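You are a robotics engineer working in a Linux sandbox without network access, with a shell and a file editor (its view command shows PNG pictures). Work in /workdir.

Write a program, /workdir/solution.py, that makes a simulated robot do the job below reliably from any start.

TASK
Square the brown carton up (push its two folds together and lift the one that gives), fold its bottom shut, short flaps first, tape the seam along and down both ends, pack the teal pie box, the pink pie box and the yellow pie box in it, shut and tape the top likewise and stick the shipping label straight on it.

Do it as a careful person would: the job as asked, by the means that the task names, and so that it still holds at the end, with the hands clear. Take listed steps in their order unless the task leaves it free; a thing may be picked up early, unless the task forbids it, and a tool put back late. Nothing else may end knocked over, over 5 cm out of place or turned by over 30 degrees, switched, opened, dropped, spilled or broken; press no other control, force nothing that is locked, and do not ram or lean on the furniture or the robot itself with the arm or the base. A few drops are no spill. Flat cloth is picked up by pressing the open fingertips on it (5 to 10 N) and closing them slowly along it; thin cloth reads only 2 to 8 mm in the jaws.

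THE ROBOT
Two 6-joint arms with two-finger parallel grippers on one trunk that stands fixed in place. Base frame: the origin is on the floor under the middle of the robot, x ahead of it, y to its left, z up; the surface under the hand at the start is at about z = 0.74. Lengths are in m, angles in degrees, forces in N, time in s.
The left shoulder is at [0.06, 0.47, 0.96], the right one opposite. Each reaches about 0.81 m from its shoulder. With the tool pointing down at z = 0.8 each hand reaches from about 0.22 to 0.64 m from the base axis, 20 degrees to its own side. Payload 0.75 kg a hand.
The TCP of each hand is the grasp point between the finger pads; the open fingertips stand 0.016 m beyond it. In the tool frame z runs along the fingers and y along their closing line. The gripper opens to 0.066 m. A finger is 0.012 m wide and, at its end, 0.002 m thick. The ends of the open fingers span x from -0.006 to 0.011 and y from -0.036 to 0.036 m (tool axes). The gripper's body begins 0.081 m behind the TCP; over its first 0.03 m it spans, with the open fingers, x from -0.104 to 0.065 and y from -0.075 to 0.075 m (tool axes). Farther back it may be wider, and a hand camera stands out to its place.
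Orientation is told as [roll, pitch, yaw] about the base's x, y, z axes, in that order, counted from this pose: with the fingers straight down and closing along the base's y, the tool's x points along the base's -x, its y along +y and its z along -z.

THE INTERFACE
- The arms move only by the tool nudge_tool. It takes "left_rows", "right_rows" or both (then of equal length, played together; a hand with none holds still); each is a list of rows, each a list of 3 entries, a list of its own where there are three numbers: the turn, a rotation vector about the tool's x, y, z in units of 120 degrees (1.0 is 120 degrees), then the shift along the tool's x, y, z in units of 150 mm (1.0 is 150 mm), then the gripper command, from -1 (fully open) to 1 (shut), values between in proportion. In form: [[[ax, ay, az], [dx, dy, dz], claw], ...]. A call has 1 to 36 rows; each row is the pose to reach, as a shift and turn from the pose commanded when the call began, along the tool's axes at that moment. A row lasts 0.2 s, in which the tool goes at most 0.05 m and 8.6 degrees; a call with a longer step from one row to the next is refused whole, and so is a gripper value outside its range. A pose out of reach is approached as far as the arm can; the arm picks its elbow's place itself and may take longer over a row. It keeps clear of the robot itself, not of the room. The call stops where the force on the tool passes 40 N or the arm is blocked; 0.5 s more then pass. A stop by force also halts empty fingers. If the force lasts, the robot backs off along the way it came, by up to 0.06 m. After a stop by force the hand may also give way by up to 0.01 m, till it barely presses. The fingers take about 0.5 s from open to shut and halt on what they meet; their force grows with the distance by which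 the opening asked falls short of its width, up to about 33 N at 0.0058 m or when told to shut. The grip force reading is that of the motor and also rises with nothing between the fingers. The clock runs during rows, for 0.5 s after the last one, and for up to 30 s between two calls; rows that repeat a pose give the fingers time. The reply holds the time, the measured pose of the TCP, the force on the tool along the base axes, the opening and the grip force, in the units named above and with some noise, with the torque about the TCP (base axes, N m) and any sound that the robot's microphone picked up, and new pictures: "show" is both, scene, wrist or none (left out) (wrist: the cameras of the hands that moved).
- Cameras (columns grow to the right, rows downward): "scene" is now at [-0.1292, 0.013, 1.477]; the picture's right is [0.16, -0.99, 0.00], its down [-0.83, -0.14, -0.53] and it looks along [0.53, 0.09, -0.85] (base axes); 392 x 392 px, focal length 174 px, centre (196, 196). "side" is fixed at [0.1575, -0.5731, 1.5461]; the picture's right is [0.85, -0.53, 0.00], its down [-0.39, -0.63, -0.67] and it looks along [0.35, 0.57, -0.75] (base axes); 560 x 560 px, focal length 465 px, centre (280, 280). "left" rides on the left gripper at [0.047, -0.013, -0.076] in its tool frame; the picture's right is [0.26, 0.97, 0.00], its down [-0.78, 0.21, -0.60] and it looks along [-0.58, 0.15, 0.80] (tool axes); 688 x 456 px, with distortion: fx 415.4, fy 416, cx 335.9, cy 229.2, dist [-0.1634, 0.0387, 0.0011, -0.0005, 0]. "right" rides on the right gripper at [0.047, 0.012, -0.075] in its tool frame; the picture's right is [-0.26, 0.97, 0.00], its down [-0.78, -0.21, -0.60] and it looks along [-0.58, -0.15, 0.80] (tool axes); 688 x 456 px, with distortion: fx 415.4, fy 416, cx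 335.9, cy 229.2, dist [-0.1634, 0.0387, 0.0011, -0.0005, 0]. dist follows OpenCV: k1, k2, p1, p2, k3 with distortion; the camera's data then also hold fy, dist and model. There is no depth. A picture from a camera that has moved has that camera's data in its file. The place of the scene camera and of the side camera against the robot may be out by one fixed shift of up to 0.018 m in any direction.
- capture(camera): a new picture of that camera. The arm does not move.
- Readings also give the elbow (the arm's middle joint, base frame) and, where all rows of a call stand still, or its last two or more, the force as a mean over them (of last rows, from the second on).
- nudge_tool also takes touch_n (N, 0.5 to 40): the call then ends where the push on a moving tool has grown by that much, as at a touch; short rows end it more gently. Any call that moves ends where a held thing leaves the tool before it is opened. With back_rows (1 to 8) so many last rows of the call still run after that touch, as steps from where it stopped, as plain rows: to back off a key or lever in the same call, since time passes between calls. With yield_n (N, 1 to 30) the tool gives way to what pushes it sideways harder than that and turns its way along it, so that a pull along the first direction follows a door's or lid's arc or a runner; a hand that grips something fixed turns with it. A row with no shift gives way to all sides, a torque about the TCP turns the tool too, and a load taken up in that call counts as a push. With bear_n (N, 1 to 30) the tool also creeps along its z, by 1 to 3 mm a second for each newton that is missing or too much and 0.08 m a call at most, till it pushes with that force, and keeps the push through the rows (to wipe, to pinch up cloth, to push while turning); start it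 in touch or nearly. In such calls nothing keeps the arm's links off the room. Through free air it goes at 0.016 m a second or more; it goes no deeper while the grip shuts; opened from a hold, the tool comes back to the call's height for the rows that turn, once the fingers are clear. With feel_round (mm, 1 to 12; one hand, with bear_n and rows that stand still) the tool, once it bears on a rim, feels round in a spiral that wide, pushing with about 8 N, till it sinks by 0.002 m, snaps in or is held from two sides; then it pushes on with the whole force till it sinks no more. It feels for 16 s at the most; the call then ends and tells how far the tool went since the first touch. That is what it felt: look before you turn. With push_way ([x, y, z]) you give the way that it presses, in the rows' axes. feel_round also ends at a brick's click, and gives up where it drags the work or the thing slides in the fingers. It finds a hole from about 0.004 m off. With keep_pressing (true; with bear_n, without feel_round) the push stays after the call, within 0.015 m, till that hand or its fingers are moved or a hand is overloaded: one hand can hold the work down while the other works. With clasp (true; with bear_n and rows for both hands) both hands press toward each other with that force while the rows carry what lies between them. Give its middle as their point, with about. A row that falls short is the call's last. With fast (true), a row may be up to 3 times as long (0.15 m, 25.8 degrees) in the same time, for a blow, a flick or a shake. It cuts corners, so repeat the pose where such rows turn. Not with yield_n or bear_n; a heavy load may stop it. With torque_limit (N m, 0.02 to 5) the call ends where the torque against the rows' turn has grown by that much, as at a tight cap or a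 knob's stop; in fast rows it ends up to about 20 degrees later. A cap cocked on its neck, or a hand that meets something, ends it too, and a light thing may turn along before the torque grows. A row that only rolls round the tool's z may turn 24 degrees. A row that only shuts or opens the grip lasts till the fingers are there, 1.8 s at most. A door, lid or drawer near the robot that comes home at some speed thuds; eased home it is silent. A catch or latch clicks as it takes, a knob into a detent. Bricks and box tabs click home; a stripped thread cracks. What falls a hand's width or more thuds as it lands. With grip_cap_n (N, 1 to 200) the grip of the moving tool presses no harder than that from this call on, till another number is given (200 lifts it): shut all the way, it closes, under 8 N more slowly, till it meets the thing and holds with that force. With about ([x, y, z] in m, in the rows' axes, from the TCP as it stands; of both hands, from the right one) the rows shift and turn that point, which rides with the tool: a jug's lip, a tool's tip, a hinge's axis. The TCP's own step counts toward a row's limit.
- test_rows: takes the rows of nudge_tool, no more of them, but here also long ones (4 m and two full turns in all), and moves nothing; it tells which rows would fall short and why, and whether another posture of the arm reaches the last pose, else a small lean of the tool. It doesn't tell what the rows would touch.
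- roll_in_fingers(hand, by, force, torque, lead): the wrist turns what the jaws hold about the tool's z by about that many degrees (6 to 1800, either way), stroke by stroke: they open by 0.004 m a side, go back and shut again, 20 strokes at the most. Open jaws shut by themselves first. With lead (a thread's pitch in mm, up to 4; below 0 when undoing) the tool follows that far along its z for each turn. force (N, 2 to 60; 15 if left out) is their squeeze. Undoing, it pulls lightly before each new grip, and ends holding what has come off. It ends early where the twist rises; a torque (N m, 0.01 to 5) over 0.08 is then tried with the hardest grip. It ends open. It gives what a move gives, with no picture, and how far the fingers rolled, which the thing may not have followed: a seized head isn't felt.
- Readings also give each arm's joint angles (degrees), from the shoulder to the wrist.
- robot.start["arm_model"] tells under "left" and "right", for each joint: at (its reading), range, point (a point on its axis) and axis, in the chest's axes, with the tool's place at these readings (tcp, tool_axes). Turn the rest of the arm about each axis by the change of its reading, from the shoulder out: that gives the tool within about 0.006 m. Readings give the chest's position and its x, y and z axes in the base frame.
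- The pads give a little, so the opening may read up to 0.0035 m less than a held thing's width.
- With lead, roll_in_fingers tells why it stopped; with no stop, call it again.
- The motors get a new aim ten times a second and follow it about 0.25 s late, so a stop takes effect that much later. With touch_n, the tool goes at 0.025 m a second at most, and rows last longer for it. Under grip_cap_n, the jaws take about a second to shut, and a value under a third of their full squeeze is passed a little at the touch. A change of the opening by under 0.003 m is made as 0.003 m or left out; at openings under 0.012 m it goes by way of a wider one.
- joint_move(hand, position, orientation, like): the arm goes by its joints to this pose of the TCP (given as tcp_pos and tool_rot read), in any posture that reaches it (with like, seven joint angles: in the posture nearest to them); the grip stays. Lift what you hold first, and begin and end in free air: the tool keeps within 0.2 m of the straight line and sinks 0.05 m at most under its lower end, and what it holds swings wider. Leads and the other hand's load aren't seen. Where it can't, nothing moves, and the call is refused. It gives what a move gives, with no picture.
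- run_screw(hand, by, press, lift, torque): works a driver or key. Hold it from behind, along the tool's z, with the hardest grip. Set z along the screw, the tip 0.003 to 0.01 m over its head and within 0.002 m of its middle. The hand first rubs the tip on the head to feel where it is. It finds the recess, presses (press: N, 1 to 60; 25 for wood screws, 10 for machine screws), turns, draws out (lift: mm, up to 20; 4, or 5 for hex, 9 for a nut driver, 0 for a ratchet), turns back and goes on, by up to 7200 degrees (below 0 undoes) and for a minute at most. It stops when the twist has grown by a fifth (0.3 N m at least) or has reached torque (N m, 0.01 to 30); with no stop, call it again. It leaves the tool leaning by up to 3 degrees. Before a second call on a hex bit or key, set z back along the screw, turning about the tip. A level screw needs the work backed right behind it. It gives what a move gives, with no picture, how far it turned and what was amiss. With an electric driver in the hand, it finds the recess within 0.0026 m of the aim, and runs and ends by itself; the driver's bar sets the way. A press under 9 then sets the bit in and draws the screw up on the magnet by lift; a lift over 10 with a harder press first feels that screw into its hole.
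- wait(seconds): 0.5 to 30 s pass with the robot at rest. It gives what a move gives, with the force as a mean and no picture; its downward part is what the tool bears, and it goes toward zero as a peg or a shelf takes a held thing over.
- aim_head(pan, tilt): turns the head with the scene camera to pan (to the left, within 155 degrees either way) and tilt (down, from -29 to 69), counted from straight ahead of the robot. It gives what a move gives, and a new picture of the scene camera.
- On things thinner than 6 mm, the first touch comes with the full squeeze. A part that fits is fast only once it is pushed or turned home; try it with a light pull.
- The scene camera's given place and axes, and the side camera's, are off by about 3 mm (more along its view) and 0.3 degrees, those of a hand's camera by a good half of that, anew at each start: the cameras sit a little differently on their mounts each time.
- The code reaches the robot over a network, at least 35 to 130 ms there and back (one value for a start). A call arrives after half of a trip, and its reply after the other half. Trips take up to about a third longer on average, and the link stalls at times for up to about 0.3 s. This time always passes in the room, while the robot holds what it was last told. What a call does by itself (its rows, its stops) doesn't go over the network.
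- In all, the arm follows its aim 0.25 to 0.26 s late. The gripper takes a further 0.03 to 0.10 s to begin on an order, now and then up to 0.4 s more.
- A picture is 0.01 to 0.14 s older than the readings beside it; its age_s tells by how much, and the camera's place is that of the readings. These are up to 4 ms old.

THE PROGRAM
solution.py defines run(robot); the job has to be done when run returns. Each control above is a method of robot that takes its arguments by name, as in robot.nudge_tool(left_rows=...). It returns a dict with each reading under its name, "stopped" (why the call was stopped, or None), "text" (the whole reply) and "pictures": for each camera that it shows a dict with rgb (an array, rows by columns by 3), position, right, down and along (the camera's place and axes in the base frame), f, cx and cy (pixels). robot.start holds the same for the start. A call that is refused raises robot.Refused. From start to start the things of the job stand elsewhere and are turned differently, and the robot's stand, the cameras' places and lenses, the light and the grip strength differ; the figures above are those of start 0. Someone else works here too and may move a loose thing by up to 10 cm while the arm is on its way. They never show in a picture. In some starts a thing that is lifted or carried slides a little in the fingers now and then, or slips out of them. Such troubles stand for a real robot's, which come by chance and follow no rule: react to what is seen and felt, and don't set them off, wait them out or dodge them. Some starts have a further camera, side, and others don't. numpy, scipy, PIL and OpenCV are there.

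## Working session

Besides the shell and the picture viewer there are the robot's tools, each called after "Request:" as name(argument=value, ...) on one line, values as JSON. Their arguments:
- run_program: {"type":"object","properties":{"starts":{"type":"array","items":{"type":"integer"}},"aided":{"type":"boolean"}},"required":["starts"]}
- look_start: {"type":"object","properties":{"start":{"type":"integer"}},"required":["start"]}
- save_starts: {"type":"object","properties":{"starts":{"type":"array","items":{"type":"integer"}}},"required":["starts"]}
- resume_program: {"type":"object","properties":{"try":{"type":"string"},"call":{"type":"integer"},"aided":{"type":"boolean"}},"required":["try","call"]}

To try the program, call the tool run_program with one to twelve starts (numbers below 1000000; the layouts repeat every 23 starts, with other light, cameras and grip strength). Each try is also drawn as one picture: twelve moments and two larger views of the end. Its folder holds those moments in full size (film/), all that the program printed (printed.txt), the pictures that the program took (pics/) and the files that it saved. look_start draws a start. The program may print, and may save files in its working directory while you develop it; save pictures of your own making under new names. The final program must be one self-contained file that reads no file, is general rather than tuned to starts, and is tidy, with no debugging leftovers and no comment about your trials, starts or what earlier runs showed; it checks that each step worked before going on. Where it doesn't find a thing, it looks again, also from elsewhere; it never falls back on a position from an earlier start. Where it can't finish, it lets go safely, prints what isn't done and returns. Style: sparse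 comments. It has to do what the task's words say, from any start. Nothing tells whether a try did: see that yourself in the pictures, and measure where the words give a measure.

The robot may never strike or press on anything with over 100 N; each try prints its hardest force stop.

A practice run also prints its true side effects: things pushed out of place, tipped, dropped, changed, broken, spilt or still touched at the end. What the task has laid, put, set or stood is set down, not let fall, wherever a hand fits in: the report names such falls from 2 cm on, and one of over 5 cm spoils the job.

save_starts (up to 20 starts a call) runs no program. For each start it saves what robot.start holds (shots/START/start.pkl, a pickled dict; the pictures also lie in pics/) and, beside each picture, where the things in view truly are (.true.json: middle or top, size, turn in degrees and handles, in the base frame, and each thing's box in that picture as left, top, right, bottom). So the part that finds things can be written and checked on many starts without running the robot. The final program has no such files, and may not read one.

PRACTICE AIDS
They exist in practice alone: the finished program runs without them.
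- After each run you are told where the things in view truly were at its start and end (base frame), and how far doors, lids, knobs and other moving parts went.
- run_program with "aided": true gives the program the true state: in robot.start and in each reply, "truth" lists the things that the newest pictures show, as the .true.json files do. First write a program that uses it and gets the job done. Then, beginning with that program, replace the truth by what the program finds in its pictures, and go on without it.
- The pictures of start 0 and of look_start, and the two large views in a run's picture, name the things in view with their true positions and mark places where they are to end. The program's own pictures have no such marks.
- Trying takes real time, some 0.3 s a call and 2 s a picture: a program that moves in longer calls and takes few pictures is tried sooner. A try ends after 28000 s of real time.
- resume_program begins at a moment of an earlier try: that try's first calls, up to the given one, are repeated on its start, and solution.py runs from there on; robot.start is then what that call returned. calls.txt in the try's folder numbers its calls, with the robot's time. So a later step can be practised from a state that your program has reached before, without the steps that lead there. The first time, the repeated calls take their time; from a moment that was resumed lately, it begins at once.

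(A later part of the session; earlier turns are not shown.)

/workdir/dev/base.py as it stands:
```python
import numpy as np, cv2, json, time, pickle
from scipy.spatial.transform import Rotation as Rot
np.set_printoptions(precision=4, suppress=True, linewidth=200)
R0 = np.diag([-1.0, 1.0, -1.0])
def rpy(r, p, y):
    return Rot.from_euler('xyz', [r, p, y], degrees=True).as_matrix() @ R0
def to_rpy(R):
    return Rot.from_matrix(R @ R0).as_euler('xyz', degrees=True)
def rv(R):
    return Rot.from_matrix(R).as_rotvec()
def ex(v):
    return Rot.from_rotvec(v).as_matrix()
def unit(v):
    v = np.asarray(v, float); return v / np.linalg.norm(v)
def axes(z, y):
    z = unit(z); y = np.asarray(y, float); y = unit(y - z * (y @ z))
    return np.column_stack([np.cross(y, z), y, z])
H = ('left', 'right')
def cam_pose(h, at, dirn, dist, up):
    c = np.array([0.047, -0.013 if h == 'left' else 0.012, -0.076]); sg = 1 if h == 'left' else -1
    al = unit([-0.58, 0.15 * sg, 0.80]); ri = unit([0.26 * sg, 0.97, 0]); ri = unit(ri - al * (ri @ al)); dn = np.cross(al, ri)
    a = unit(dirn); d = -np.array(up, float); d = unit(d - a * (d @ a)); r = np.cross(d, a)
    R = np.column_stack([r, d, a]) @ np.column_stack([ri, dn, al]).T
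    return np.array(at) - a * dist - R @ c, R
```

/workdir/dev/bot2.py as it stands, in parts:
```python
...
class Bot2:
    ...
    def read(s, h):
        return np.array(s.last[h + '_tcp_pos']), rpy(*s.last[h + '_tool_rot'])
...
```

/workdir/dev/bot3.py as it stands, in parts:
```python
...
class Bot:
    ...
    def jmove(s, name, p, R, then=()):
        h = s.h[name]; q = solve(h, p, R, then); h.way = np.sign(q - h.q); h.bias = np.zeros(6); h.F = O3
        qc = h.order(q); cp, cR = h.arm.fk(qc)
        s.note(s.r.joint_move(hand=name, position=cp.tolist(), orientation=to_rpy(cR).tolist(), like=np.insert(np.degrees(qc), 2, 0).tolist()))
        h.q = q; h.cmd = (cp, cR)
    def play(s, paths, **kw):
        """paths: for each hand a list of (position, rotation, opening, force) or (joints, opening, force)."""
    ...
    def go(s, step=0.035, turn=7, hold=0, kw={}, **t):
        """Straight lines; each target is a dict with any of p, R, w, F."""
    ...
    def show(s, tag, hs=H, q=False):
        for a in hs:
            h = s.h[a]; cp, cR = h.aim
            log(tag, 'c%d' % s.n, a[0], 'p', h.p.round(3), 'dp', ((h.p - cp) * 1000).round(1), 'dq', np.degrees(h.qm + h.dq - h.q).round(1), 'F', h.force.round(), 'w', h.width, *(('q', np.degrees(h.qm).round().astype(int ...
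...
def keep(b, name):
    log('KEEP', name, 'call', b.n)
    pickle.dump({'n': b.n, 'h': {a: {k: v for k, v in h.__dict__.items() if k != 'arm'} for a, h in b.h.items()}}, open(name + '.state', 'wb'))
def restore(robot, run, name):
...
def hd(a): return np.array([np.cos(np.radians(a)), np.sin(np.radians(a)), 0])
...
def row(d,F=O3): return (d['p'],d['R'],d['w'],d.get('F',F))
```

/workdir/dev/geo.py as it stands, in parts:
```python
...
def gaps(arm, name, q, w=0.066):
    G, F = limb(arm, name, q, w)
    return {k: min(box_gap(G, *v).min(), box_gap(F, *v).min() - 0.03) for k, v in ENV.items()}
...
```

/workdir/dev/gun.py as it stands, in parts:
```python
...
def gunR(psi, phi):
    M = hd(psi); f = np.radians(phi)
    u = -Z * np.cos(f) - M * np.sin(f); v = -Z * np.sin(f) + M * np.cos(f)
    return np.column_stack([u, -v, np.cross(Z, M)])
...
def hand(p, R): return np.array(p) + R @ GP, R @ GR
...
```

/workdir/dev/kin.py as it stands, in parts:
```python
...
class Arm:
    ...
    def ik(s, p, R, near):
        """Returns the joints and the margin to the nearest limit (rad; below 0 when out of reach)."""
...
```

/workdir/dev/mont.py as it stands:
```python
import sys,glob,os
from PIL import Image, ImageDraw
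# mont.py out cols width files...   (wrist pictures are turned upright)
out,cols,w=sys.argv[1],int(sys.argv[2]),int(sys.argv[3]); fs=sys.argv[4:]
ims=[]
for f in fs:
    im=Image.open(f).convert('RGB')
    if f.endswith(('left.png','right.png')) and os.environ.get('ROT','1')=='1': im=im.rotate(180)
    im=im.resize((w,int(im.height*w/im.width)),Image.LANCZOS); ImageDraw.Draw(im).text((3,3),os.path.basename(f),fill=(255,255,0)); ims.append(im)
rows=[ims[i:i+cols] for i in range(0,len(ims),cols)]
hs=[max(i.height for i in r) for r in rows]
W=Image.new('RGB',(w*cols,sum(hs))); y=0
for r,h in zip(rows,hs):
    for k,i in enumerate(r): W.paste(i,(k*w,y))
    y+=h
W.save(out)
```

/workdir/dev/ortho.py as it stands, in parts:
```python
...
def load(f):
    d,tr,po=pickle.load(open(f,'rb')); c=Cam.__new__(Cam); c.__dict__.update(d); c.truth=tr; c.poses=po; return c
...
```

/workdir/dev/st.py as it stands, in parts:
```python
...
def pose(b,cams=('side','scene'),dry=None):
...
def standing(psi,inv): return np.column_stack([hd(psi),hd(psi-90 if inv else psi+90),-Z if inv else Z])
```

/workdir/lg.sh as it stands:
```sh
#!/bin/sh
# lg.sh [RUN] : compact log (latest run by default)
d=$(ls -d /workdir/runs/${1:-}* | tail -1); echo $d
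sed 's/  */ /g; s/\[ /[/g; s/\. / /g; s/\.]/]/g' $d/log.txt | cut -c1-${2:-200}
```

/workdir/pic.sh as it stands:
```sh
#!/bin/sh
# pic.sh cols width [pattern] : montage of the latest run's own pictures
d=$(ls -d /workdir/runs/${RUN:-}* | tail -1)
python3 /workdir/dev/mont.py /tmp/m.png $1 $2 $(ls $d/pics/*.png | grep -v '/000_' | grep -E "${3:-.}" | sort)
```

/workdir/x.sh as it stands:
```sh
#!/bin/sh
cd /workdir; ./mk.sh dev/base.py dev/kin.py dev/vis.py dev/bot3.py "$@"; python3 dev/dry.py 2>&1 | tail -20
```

```bash
cd /workdir; ./lg.sh "" 200; ./pic.sh 5 330 side
```

```text
/workdir/runs/028_start22
 pose [0.47 -0.1676 0.8178] a [-0.01 1 0 ] c [1 0.01 0 ] th 81.0 res 0.0024 
clasp c43 l p [0.45 -0.058 0.827] dp [-18.5 -16.3 1.8] dq [2.2 0 -0.3 -0 0.1 -0 ] F [-8 8 4] w 0.0638 q [42 55 71 -90 -46 62]
clasp c43 r p [0.465 -0.279 0.825] dp [-6.6 13.8 -0.4] dq [1.9 0 0.3 0.5 -0 0.1] F [5 -2 -4] w 0.0638 q [1 40 105 75 71 -139]
 pose [0.473 -0.179 0.8406] a [-0.03 0.96 -0.27] c [1 0.03 -0 ] th 51.0 res 0.0045 
up c46 l p [0.449 -0.021 0.924] dp [-8.9 -6.4 1.4] dq [0.9 -0.1 0.3 0.8 -0.3 -0.8] F [9 -8 -4] w 0.0638
up c46 r p [0.45 -0.248 0.921] dp [-11.5 17.6 -1.1] dq [2.5 0.1 0.3 0.2 0.3 0.1] F [4 0 -5] w 0.0638
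 pose [0.4797 -0.1 0.8135] a [-0.01 1 0 ] c [1 0.01 0 ] th 69.0 res 0.0027 
over c49 l p [0.461 -0.022 0.919] dp [-6.4 -7.1 3.6] dq [0.9 -0.4 0.3 0.6 0.3 -0.4] F [-11 7 4] w 0.0635 q [33 66 46 -87 -85 157]
over c49 r p [0.456 -0.259 0.915] dp [-3.7 6.1 0.4] dq [0.9 -0.2 0.2 0 -0.1 -0.3] F [7 -0 -7] w 0.0638 q [1 37 109 92 90 -53]
 pose [0.466 -0.092 0.8079] a [-0.1 1 0 ] c [1 0.1 0 ] th 59.0 res 0.0038 
yaw c52 l p [0.357 -0.04 0.889] dp [6.7 3.5 2.4] dq [-0.7 -0.1 -0 -0 -0.2 0.4] F [-4 6 5] w 0.0638 q [63 41 109 10 -63 84]
yaw c52 r p [0.532 -0.185 0.887] dp [-12.3 16.8 0.1] dq [2 -0 0.2 -0.3 0.5 0.2] F [-8 -4 4] w 0.0638 q [9 55 77 93 88 -38]
 pose [0.4697 -0.0388 0.7925] a [-0.39 0.92 0 ] c [0.92 0.39 0 ] th 40.0 res 0.0052 
down c55 l p [0.357 -0.04 0.868] dp [6.5 3 3.3] dq [-0.6 -0.1 -0.1 0.2 -0.5 0.3] F [-3 6 5] w 0.0638
down c55 r p [0.533 -0.185 0.866] dp [-11.5 16.6 1.1] dq [2 -0.1 0 -0.2 0.5 0.3] F [-8 -2 6] w 0.0635
 pose [0.4641 -0.0192 0.7998] a [-0.38 0.92 0 ] c [0.92 0.38 0 ] th 48.0 res 0.0043 
KEEP inv call 59
```

View /tmp/m.png

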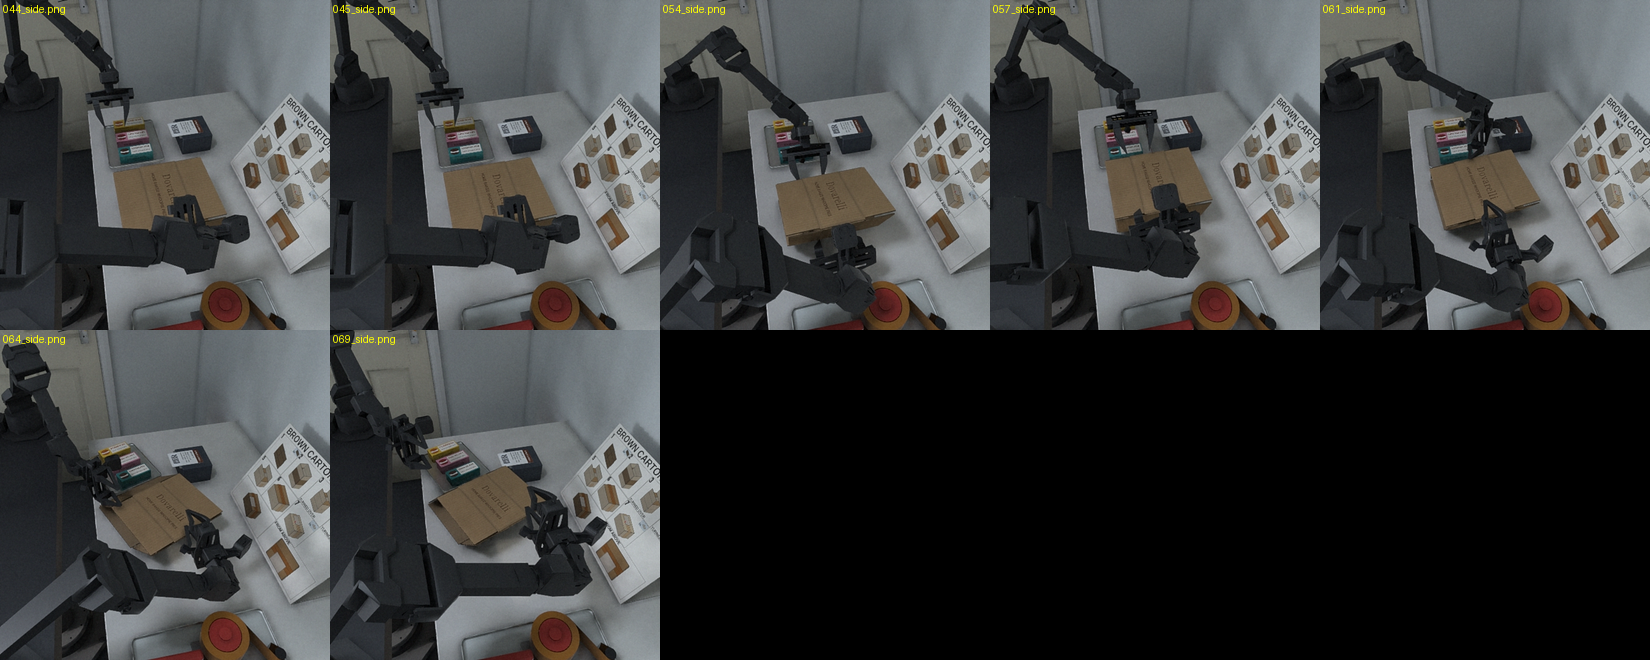

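```bash
cd /workdir
cat >> dev/st.py <<'E'
def pinch_tool(hinge,R,beta=0,deep=0.025,sg=1,w=0):
    """R: carton axes; the flap on the +b wall's bottom edge, bent outward by beta."""
    z=ex(R[:,0]*np.radians(beta))@R[:,2]; T=axes(z,sg*np.cross(z,R[:,0]))
    return dict(p=hinge-z*(0.076-deep),R=T,w=w)
def path(keys,f,step=0.02,turn=5):
    out=[]
    for k0,k1 in zip(keys,keys[1:]):
        k0,k1=np.array(k0,float),np.array(k1,float); a,c=f(*k0),f(*k1)
        n=int(max(np.linalg.norm(a['p']-c['p'])/step,np.degrees(np.linalg.norm(rv(a['R'].T@c['R'])))/turn))+1
        out+=[f(*(k0+(k1-k0)*k)) for k in np.arange(1,n+1)/n]
    return out
def tumble(b,c,R,th,c2,psi,sg):
    hinge=c+R@[-0.075*np.cos(np.radians(th)),0.0767,-0.0505]; y0=np.degrees(np.arctan2(R[1,0],R[0,0])); R2=standing(psi,True); h2=c2+R2@[0,0.0767,-0.0505]
    def f(x,y,z,yaw,phi):
        return pinch_tool(np.array([x,y,z]),ex(hd(yaw)*np.radians(phi))@np.column_stack([hd(yaw),Z,hd(yaw-90)]),sg=sg)
    foot=h2+R2@[0,-0.1534,0.177]
    def roll(phi):
        Rr=ex(hd(psi)*np.radians(phi-90))@R2; return foot-Rr@[0,-0.1534,0.177]
    K=[(*hinge,y0,0),(*hinge+[0,0,0.05],y0,20),(*hinge+[0,0,0.085],y0,50),(*h2[:2],0.99,y0,90)]
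    K2=[K[-1],(*h2[:2],0.99,psi,90),(*roll(75)+Z*0.015,psi,100),(*roll(78),psi,100),(*roll(84),psi,96),(*roll(90),psi,90)]
    P,P2=path(K,f),path(K2,f); d=f(*K[0]); z=d['R'][:,2]
    b.jmove('right',d['p']-z*0.06+Z*0.05,d['R'],then=P+P2); b.go(right=dict(p=d['p']-z*0.06,w=0.04)); b.go(right=dict(p=d['p']),step=0.015); b.go(right=dict(w=0),hold=3); b.show('pinch',['right'],q=True); pose(b)
    b.R.load=0.8; b.play({'right':[row(d) for d in P]}); b.show('hang',['right'],q=True); pose(b)
    b.play({'right':[row(d) for d in P2[:-8]]}); pose(b); b.play({'right':[row(d) for d in P2[-8:]]}); b.R.load=0; b.show('down',['right'],q=True); pose(b)
    b.go(right=dict(w=0.03),hold=2); b.go(right=dict(by=Z*0.06))
E
cat > dev/e20.py <<'E'
def run(robot):
    b = restore(robot,27,'sq')
    c,R,th=pose(b,dry=(np.array([0.47,-0.168,0.818]),np.column_stack([hd(90),Z,hd(0)]),81))
    b.go(right=dict(by=[0,-0.02,0.06]))
    tumble(b,c,R,th,np.array([0.46,-0.12,0.8665]),-30,SG); pose(b); keep(b,'inv')
E
for g in 1 -1; do echo "SG=$g" > /tmp/sg.py; ./x.sh dev/st.py /tmp/sg.py dev/e20.py; grep -E "pinch|hang|down" /tmp/dry/log.txt | sed 's/.* q / /'; done
```

```text
run:tumble(b,c,R,th,np.array([0.46,-0.12,0 tumble:b.R.load=0.8; b.play({'right':[row(d)  {'rlim': -0.087}
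run:tumble(b,c,R,th,np.array([0.46,-0.12,0 tumble:b.play({'right':[row(d) for d in P2[:- {'rlim': -0.109}
run:tumble(b,c,R,th,np.array([0.46,-0.12,0 tumble:b.play({'right':[row(d) for d in P2[:- {'rlim': -0.155}
run:tumble(b,c,R,th,np.array([0.46,-0.12,0 tumble:b.go(right=dict(w=0.03),hold=2); b.go( {'rlim': -0.087}
run:tumble(b,c,R,th,np.array([0.46,-0.12,0 tumble:b.go(right=dict(w=0.03),hold=2); b.go( {'rlim': -0.087}
 [ 69  33 129  72 -84  75]
 [ 38  20  66 181 -94 -50]
 [ 38  21  79 181 -80  70]
 [  69   33  129 -108   84   75]
 [ 38  20  66   1  94 -50]
 [38 21 79  1 80 70]
```

Request:
resume_program(try="027_start22", call=35, aided=true)

```text
start 22: the program ran to its end; ended at 84 s after 22 calls; force stops 0; side effects: none; picture: runs/029_start22/film.png
truly, at the start (base frame, m): brown carton middle [0.465, -0.065, 0.742], turned -90.0 degrees; pie box middle [0.43, 0.125, 0.762], turned 0.0 degrees; brown carton inside top [0.42, -0.065, 0.818], turned -90.0 degrees; pie box middle [0.43, 0.205, 0.762], turned 0.0 degrees; pie box middle [0.43, 0.285, 0.762], turned 0.0 degrees; shipping label middle [0.62, 0.16, 0.815], turned -90.0 degrees; order tray middle [0.43, 0.205, 0.745], turned -90.0 degrees; brown carton left bottom flap middle [0.38, -0.035, 0.748], turned to 0.0 degrees (shut 90.0, open 0.0); brown carton front bottom flap middle [0.376, -0.065, 0.742], turned to 0.0 degrees (shut 90.0, open 0.0); brown carton back bottom flap middle [0.376, -0.215, 0.751], turned to 0.0 degrees (shut 90.0, open 0.0); brown carton left wall middle [0.465, -0.035, 0.748], turned to 2.0 degrees (shut 90.0, open 0.0); brown carton right bottom flap middle [0.38, -0.245, 0.744], turned to -0.0 degrees (shut 90.0, open 0.0); brown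 carton back wall middle [0.465, -0.215, 0.751], turned to 178.0 degrees (shut 90.0, open 0.0); brown carton right wall middle [0.465, -0.245, 0.744], turned to 2.0 degrees (shut 90.0, open 0.0); label feeder middle [0.646, 0.16, 0.777], turned -90.0 degrees; brown carton left top flap middle [0.55, -0.035, 0.748], turned to 0.0 degrees (shut 90.0, open 0.0)
truly, at the end (base frame, m): brown carton middle [0.517, -0.068, 0.866], turned 150.0 degrees; pie box middle [0.43, 0.125, 0.762], turned 0.0 degrees; brown carton inside top [0.478, -0.134, 0.911], turned 150.0 degrees; pie box middle [0.43, 0.205, 0.762], turned 0.0 degrees; pie box middle [0.43, 0.285, 0.762], turned 0.0 degrees; shipping label middle [0.62, 0.16, 0.815], turned -90.0 degrees; brown carton back bottom flap middle [0.419, -0.187, 0.955], turned to -0.3 degrees (shut 90.0, open 0.0); brown carton right bottom flap middle [0.376, -0.073, 0.951], turned to 1.2 degrees (shut 90.0, open 0.0); brown carton left bottom flap middle [0.56, -0.181, 0.951], turned to 0.0 degrees (shut 90.0, open 0.0); brown carton back wall middle [0.419, -0.186, 0.866], turned to 99.4 degrees (shut 90.0, open 0.0); brown carton front bottom flap middle [0.517, -0.068, 0.955], turned to 0.0 degrees (shut 90.0, open 0.0); order tray middle [0.43, 0.205, 0.745], turned -90.0 degrees; brown carton right wall middle [0.376, -0.073, 0.866], turned to 80.6 degrees (shut 90.0, open 0.0); brown carton left wall middle [0.56, -0.181, 0.866], turned to 80.6 degrees (shut 90.0, open 0.0); brown carton right top flap middle [0.376, -0.073, 0.782], turned to -0.0 degrees (shut 90.0, open 0.0); brown carton back top flap middle [0.419, -0.186, 0.778], turned to 0.0 degrees (shut 90.0, open 0.0)
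truly, parts that move: brown carton left bottom flap turns from 90 (shut) to 0 (open) degrees: 0 at the start, 0 to 0 on the way, 0 at the end; brown carton front bottom flap turns from 90 (shut) to 0 (open) degrees: 0 at the start, 0 to 0 on the way, 0 at the end; brown carton back bottom flap turns from 90 (shut) to 0 (open) degrees: 0 at the start, -2 to 0 on the way, -0.3 at the end; brown carton left wall turns from 90 (shut) to 0 (open) degrees: 2 at the start, 2 to 80.9 on the way, 80.6 at the end; brown carton right bottom flap turns from 90 (shut) to 0 (open) degrees: -0 at the start, -0 to 1.2 on the way, 1.2 at the end; brown carton back wall turns from 90 (shut) to 0 (open) degrees: 178 at the start, 99.1 to 178 on the way, 99.4 at the end; brown carton right wall turns from 90 (shut) to 0 (open) degrees: 2 at the start, 2 to 80.9 on the way, 80.6 at the end; brown carton left top flap turns from 90 (shut) to 0 (open) degrees: 0 at the start, 0 to 0 on the way, 0 at the end
```

```bash
cd /workdir; ./lg.sh "" 200; ./pic.sh 5 330 side
```

```text
/workdir/runs/029_start22
 pose [0.4701 -0.1675 0.8178] a [-0.01 1 0 ] c [1 0.01 0 ] th 81.0 res 0.0024 
pinch c42 r p [0.369 -0.181 0.894] dp [0.6 -0 -0.3] dq [-0.2 -0 0.1 -0.3 -0.2 -0.2] F [-2 -5 3] w 0.0023 q [68 33 130 -110 83 75]
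 pose [0.4694 -0.1676 0.8182] a [-0.01 1 0 ] c [1 0.01 -0.01] th 81.0 res 0.0025 
hang c45 r p [0.423 -0.188 1.041] dp [1.6 -1.7 0.3] dq [-0.3 -0.1 0.2 -0 -0.2 0 ] F [-8 -7 -5] w 0.0023 q [37 20 66 1 94 -50]
 pose [0.3487 -0.1769 0.9371] a [-0 1 -0] c [0.04 -0 -1 ] th 81.0 res 0.0017 
 pose [0.4781 -0.1133 0.9311] a [0.86 -0.51 -0.01] c [-0 0.02 -1 ] th 81.0 res 0.0023 
down c51 r p [0.421 -0.186 0.969] dp [-0.8 0.3 1.1] dq [0.1 -0.4 0.3 0.1 -0.3 -0 ] F [1 0 1] w 0.0023 q [38 20 79 1 80 70]
 pose [0.4684 -0.1274 0.8675] a [0.86 -0.5 -0 ] c [-0 0 -1] th 81.0 res 0.0023 
 pose [0.4679 -0.127 0.8663] a [0.86 -0.51 -0 ] c [0 0 -1] th 81.0 res 0.0016 
KEEP inv call 57
```

View /tmp/m.png

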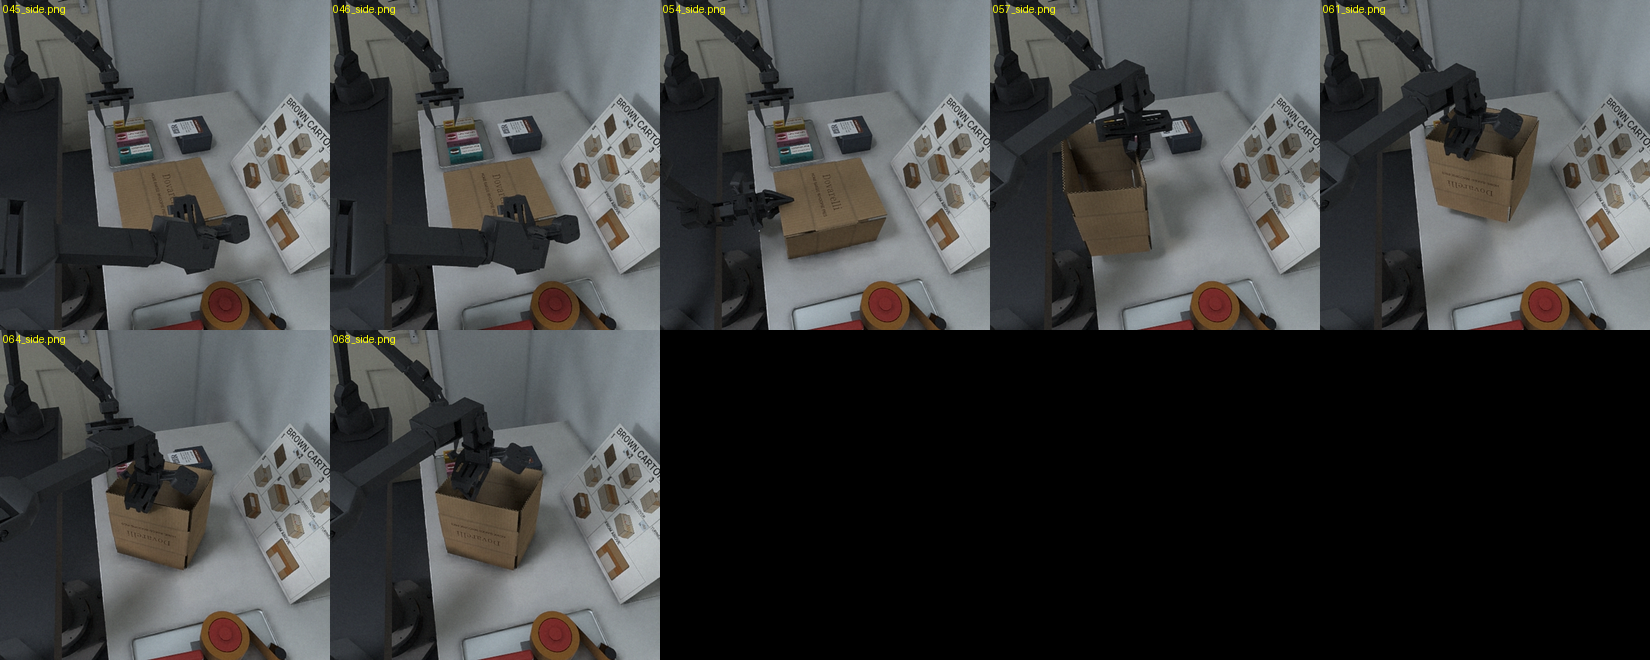

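```bash
cd /workdir
cat > dev/plan2.py <<'E'
exec(''.join(open('/workdir/dev/%s.py'%f).read() for f in('base','kin','geo','gun')))
st=pickle.load(open('/workdir/shots/22/start.pkl','rb')); A=Arm(st['arm_model']['right'])
def test(c,psi,zt,ph=(-10,20,60,40)):
    M=hd(psi); c=np.r_[c,zt]; K=[(-0.121,-0.055,ph[0]),(-0.121,0.012,ph[0]),(0,0.012,ph[1]),(0.121,0.012,ph[2]),(0.121,-0.055,ph[2]),(0.121,-0.055,ph[3])]
    q=np.array([0,0,0,0,1,0.]); out=[]
    for s,h,f in K:
        q,m=A.ik(*hand(c+M*s+Z*h,gunR(psi,f)),q); out.append((q[2]-0.196 if m>=0 else m,min((q-A.rng[:,0]).min(),(A.rng[:,1]-q).min()),abs(q[4]),gaps(A,'right',q,0.02)['body'],*np.degrees(q[3:])))
    return np.array(out)
for psi in (120,135,150,165,180):
  for c in ((0.43,-0.14),(0.47,-0.12),(0.5,-0.16)):
    s=''
    for zt in (0.92,0.847):
        o=test(c,psi,zt); s+=' | str %.2f lim %.2f sing %.2f body %.3f'%tuple(o[:,:4].min(0))
    print(psi,c,s)
print(test((0.43,-0.14),135,0.92).round(2))
E
python3 dev/plan2.py
```

```text
120 (0.43, -0.14)  | str -0.84 lim -0.84 sing 0.56 body 0.103 | str -1.02 lim -1.02 sing 0.40 body 0.034
120 (0.47, -0.12)  | str -0.90 lim -0.71 sing 0.57 body 0.112 | str -0.90 lim -0.90 sing 0.41 body 0.053
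120 (0.5, -0.16)  | str -0.78 lim -0.78 sing 0.66 body 0.129 | str -0.97 lim -0.97 sing 0.51 body 0.060
135 (0.43, -0.14)  | str -0.93 lim -0.93 sing 0.69 body 0.100 | str -1.16 lim -1.16 sing 0.50 body 0.027
135 (0.47, -0.12)  | str -0.84 lim -0.84 sing 0.69 body 0.100 | str -1.07 lim -1.07 sing 0.49 body 0.027
135 (0.5, -0.16)  | str -0.88 lim -0.88 sing 0.64 body 0.106 | str -1.13 lim -1.13 sing 0.42 body 0.036
150 (0.43, -0.14)  | str -1.05 lim -1.05 sing 0.57 body 0.100 | str -1.29 lim -1.29 sing 0.33 body 0.027
150 (0.47, -0.12)  | str -1.01 lim -1.01 sing 0.59 body 0.100 | str -1.24 lim -1.24 sing 0.35 body 0.027
150 (0.5, -0.16)  | str -1.09 lim -1.09 sing 0.60 body 0.100 | str 0.48 lim 0.45 sing 0.37 body 0.027
165 (0.43, -0.14)  | str -0.36 lim 0.16 sing 0.53 body 0.100 | str 0.50 lim 0.46 sing 0.46 body 0.027
165 (0.47, -0.12)  | str -1.72 lim 0.16 sing 0.42 body 0.100 | str -0.74 lim 0.08 sing 0.44 body 0.027
165 (0.5, -0.16)  | str -2.40 lim 0.16 sing 0.29 body 0.100 | str -1.42 lim 0.08 sing 0.35 body 0.027
180 (0.43, -0.14)  | str -2.18 lim 0.16 sing 0.13 body 0.100 | str -1.20 lim 0.08 sing 0.27 body 0.027
180 (0.47, -0.12)  | str -3.69 lim 0.16 sing 0.06 body 0.100 | str -2.71 lim 0.06 sing 0.26 body 0.027
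180 (0.5, -0.16)  | str -4.34 lim 0.16 sing 0.22 body 0.100 | str -3.36 lim 0.06 sing 0.32 body 0.027
[[  1.37   0.86   0.8    0.32  47.81  45.97 125.49]
 [  1.18   0.67   0.96   0.36  40.67  54.84 136.65]
 [ -0.33  -0.33   0.69   0.27 -30.76  39.69 194.19]
 [ -0.69  -0.69   1.35   0.17 -73.82  77.5  214.26]
 [ -0.86  -0.86   1.31   0.1  -76.27  74.84 224.48]
 [ -0.93  -0.93   1.06   0.16 -66.42  60.97 228.32]]
```

```bash
cd /workdir; ls; ls dev; cat x.sh lg.sh pic.sh; wc -l dev/*.py
```

```text
__pycache__
dev
lg.sh
mk.sh
pic.sh
pics
runs
shots
solution.py
start0
x.sh
base.py
body.py
bot2.py
bot3.py
cal1.py
cal2.py
dry.py
drytruth.txt
e1.py
e10.py
e11.py
e12.py
e13.py
e14.py
e15.py
e16.py
e17.py
e18.py
e19.py
e2.py
e20.py
e3.py
e4.py
e5.py
e6.py
e7.py
e8.py
e9.py
geo.py
gun.py
id4.py
ident.py
ident2.py
ident3.py
kin.py
lay.py
mont.py
ortho.py
plan1.py
plan2.py
st.py
vis.py
#!/bin/sh
cd /workdir; ./mk.sh dev/base.py dev/kin.py dev/vis.py dev/bot3.py "$@"; python3 dev/dry.py 2>&1 | tail -20
#!/bin/sh
# lg.sh [RUN] : compact log (latest run by default)
d=$(ls -d /workdir/runs/${1:-}* | tail -1); echo $d
sed 's/  */ /g; s/\[ /[/g; s/\. / /g; s/\.]/]/g' $d/log.txt | cut -c1-${2:-200}
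#!/bin/sh
# pic.sh cols width [pattern] : montage of the latest run's own pictures
d=$(ls -d /workdir/runs/${RUN:-}* | tail -1)
python3 /workdir/dev/mont.py /tmp/m.png $1 $2 $(ls $d/pics/*.png | grep -v '/000_' | grep -E "${3:-.}" | sort)
   24 dev/base.py
   19 dev/body.py
  116 dev/bot2.py
  161 dev/bot3.py
   48 dev/cal1.py
   71 dev/cal2.py
   40 dev/dry.py
   12 dev/e1.py
   13 dev/e10.py
   14 dev/e11.py
   19 dev/e12.py
   24 dev/e13.py
   28 dev/e14.py
   27 dev/e15.py
    4 dev/e16.py
   17 dev/e17.py
   25 dev/e18.py
   13 dev/e19.py
   13 dev/e2.py
    5 dev/e20.py
   15 dev/e3.py
   21 dev/e4.py
   18 dev/e5.py
   20 dev/e6.py
   14 dev/e7.py
   21 dev/e8.py
   12 dev/e9.py
   17 dev/geo.py
   13 dev/gun.py
   13 dev/id4.py
   19 dev/ident.py
   19 dev/ident2.py
   12 dev/ident3.py
   35 dev/kin.py
   15 dev/lay.py
   16 dev/mont.py
   19 dev/ortho.py
   30 dev/plan1.py
   15 dev/plan2.py
  100 dev/st.py
   27 dev/vis.py
 1164 total
```

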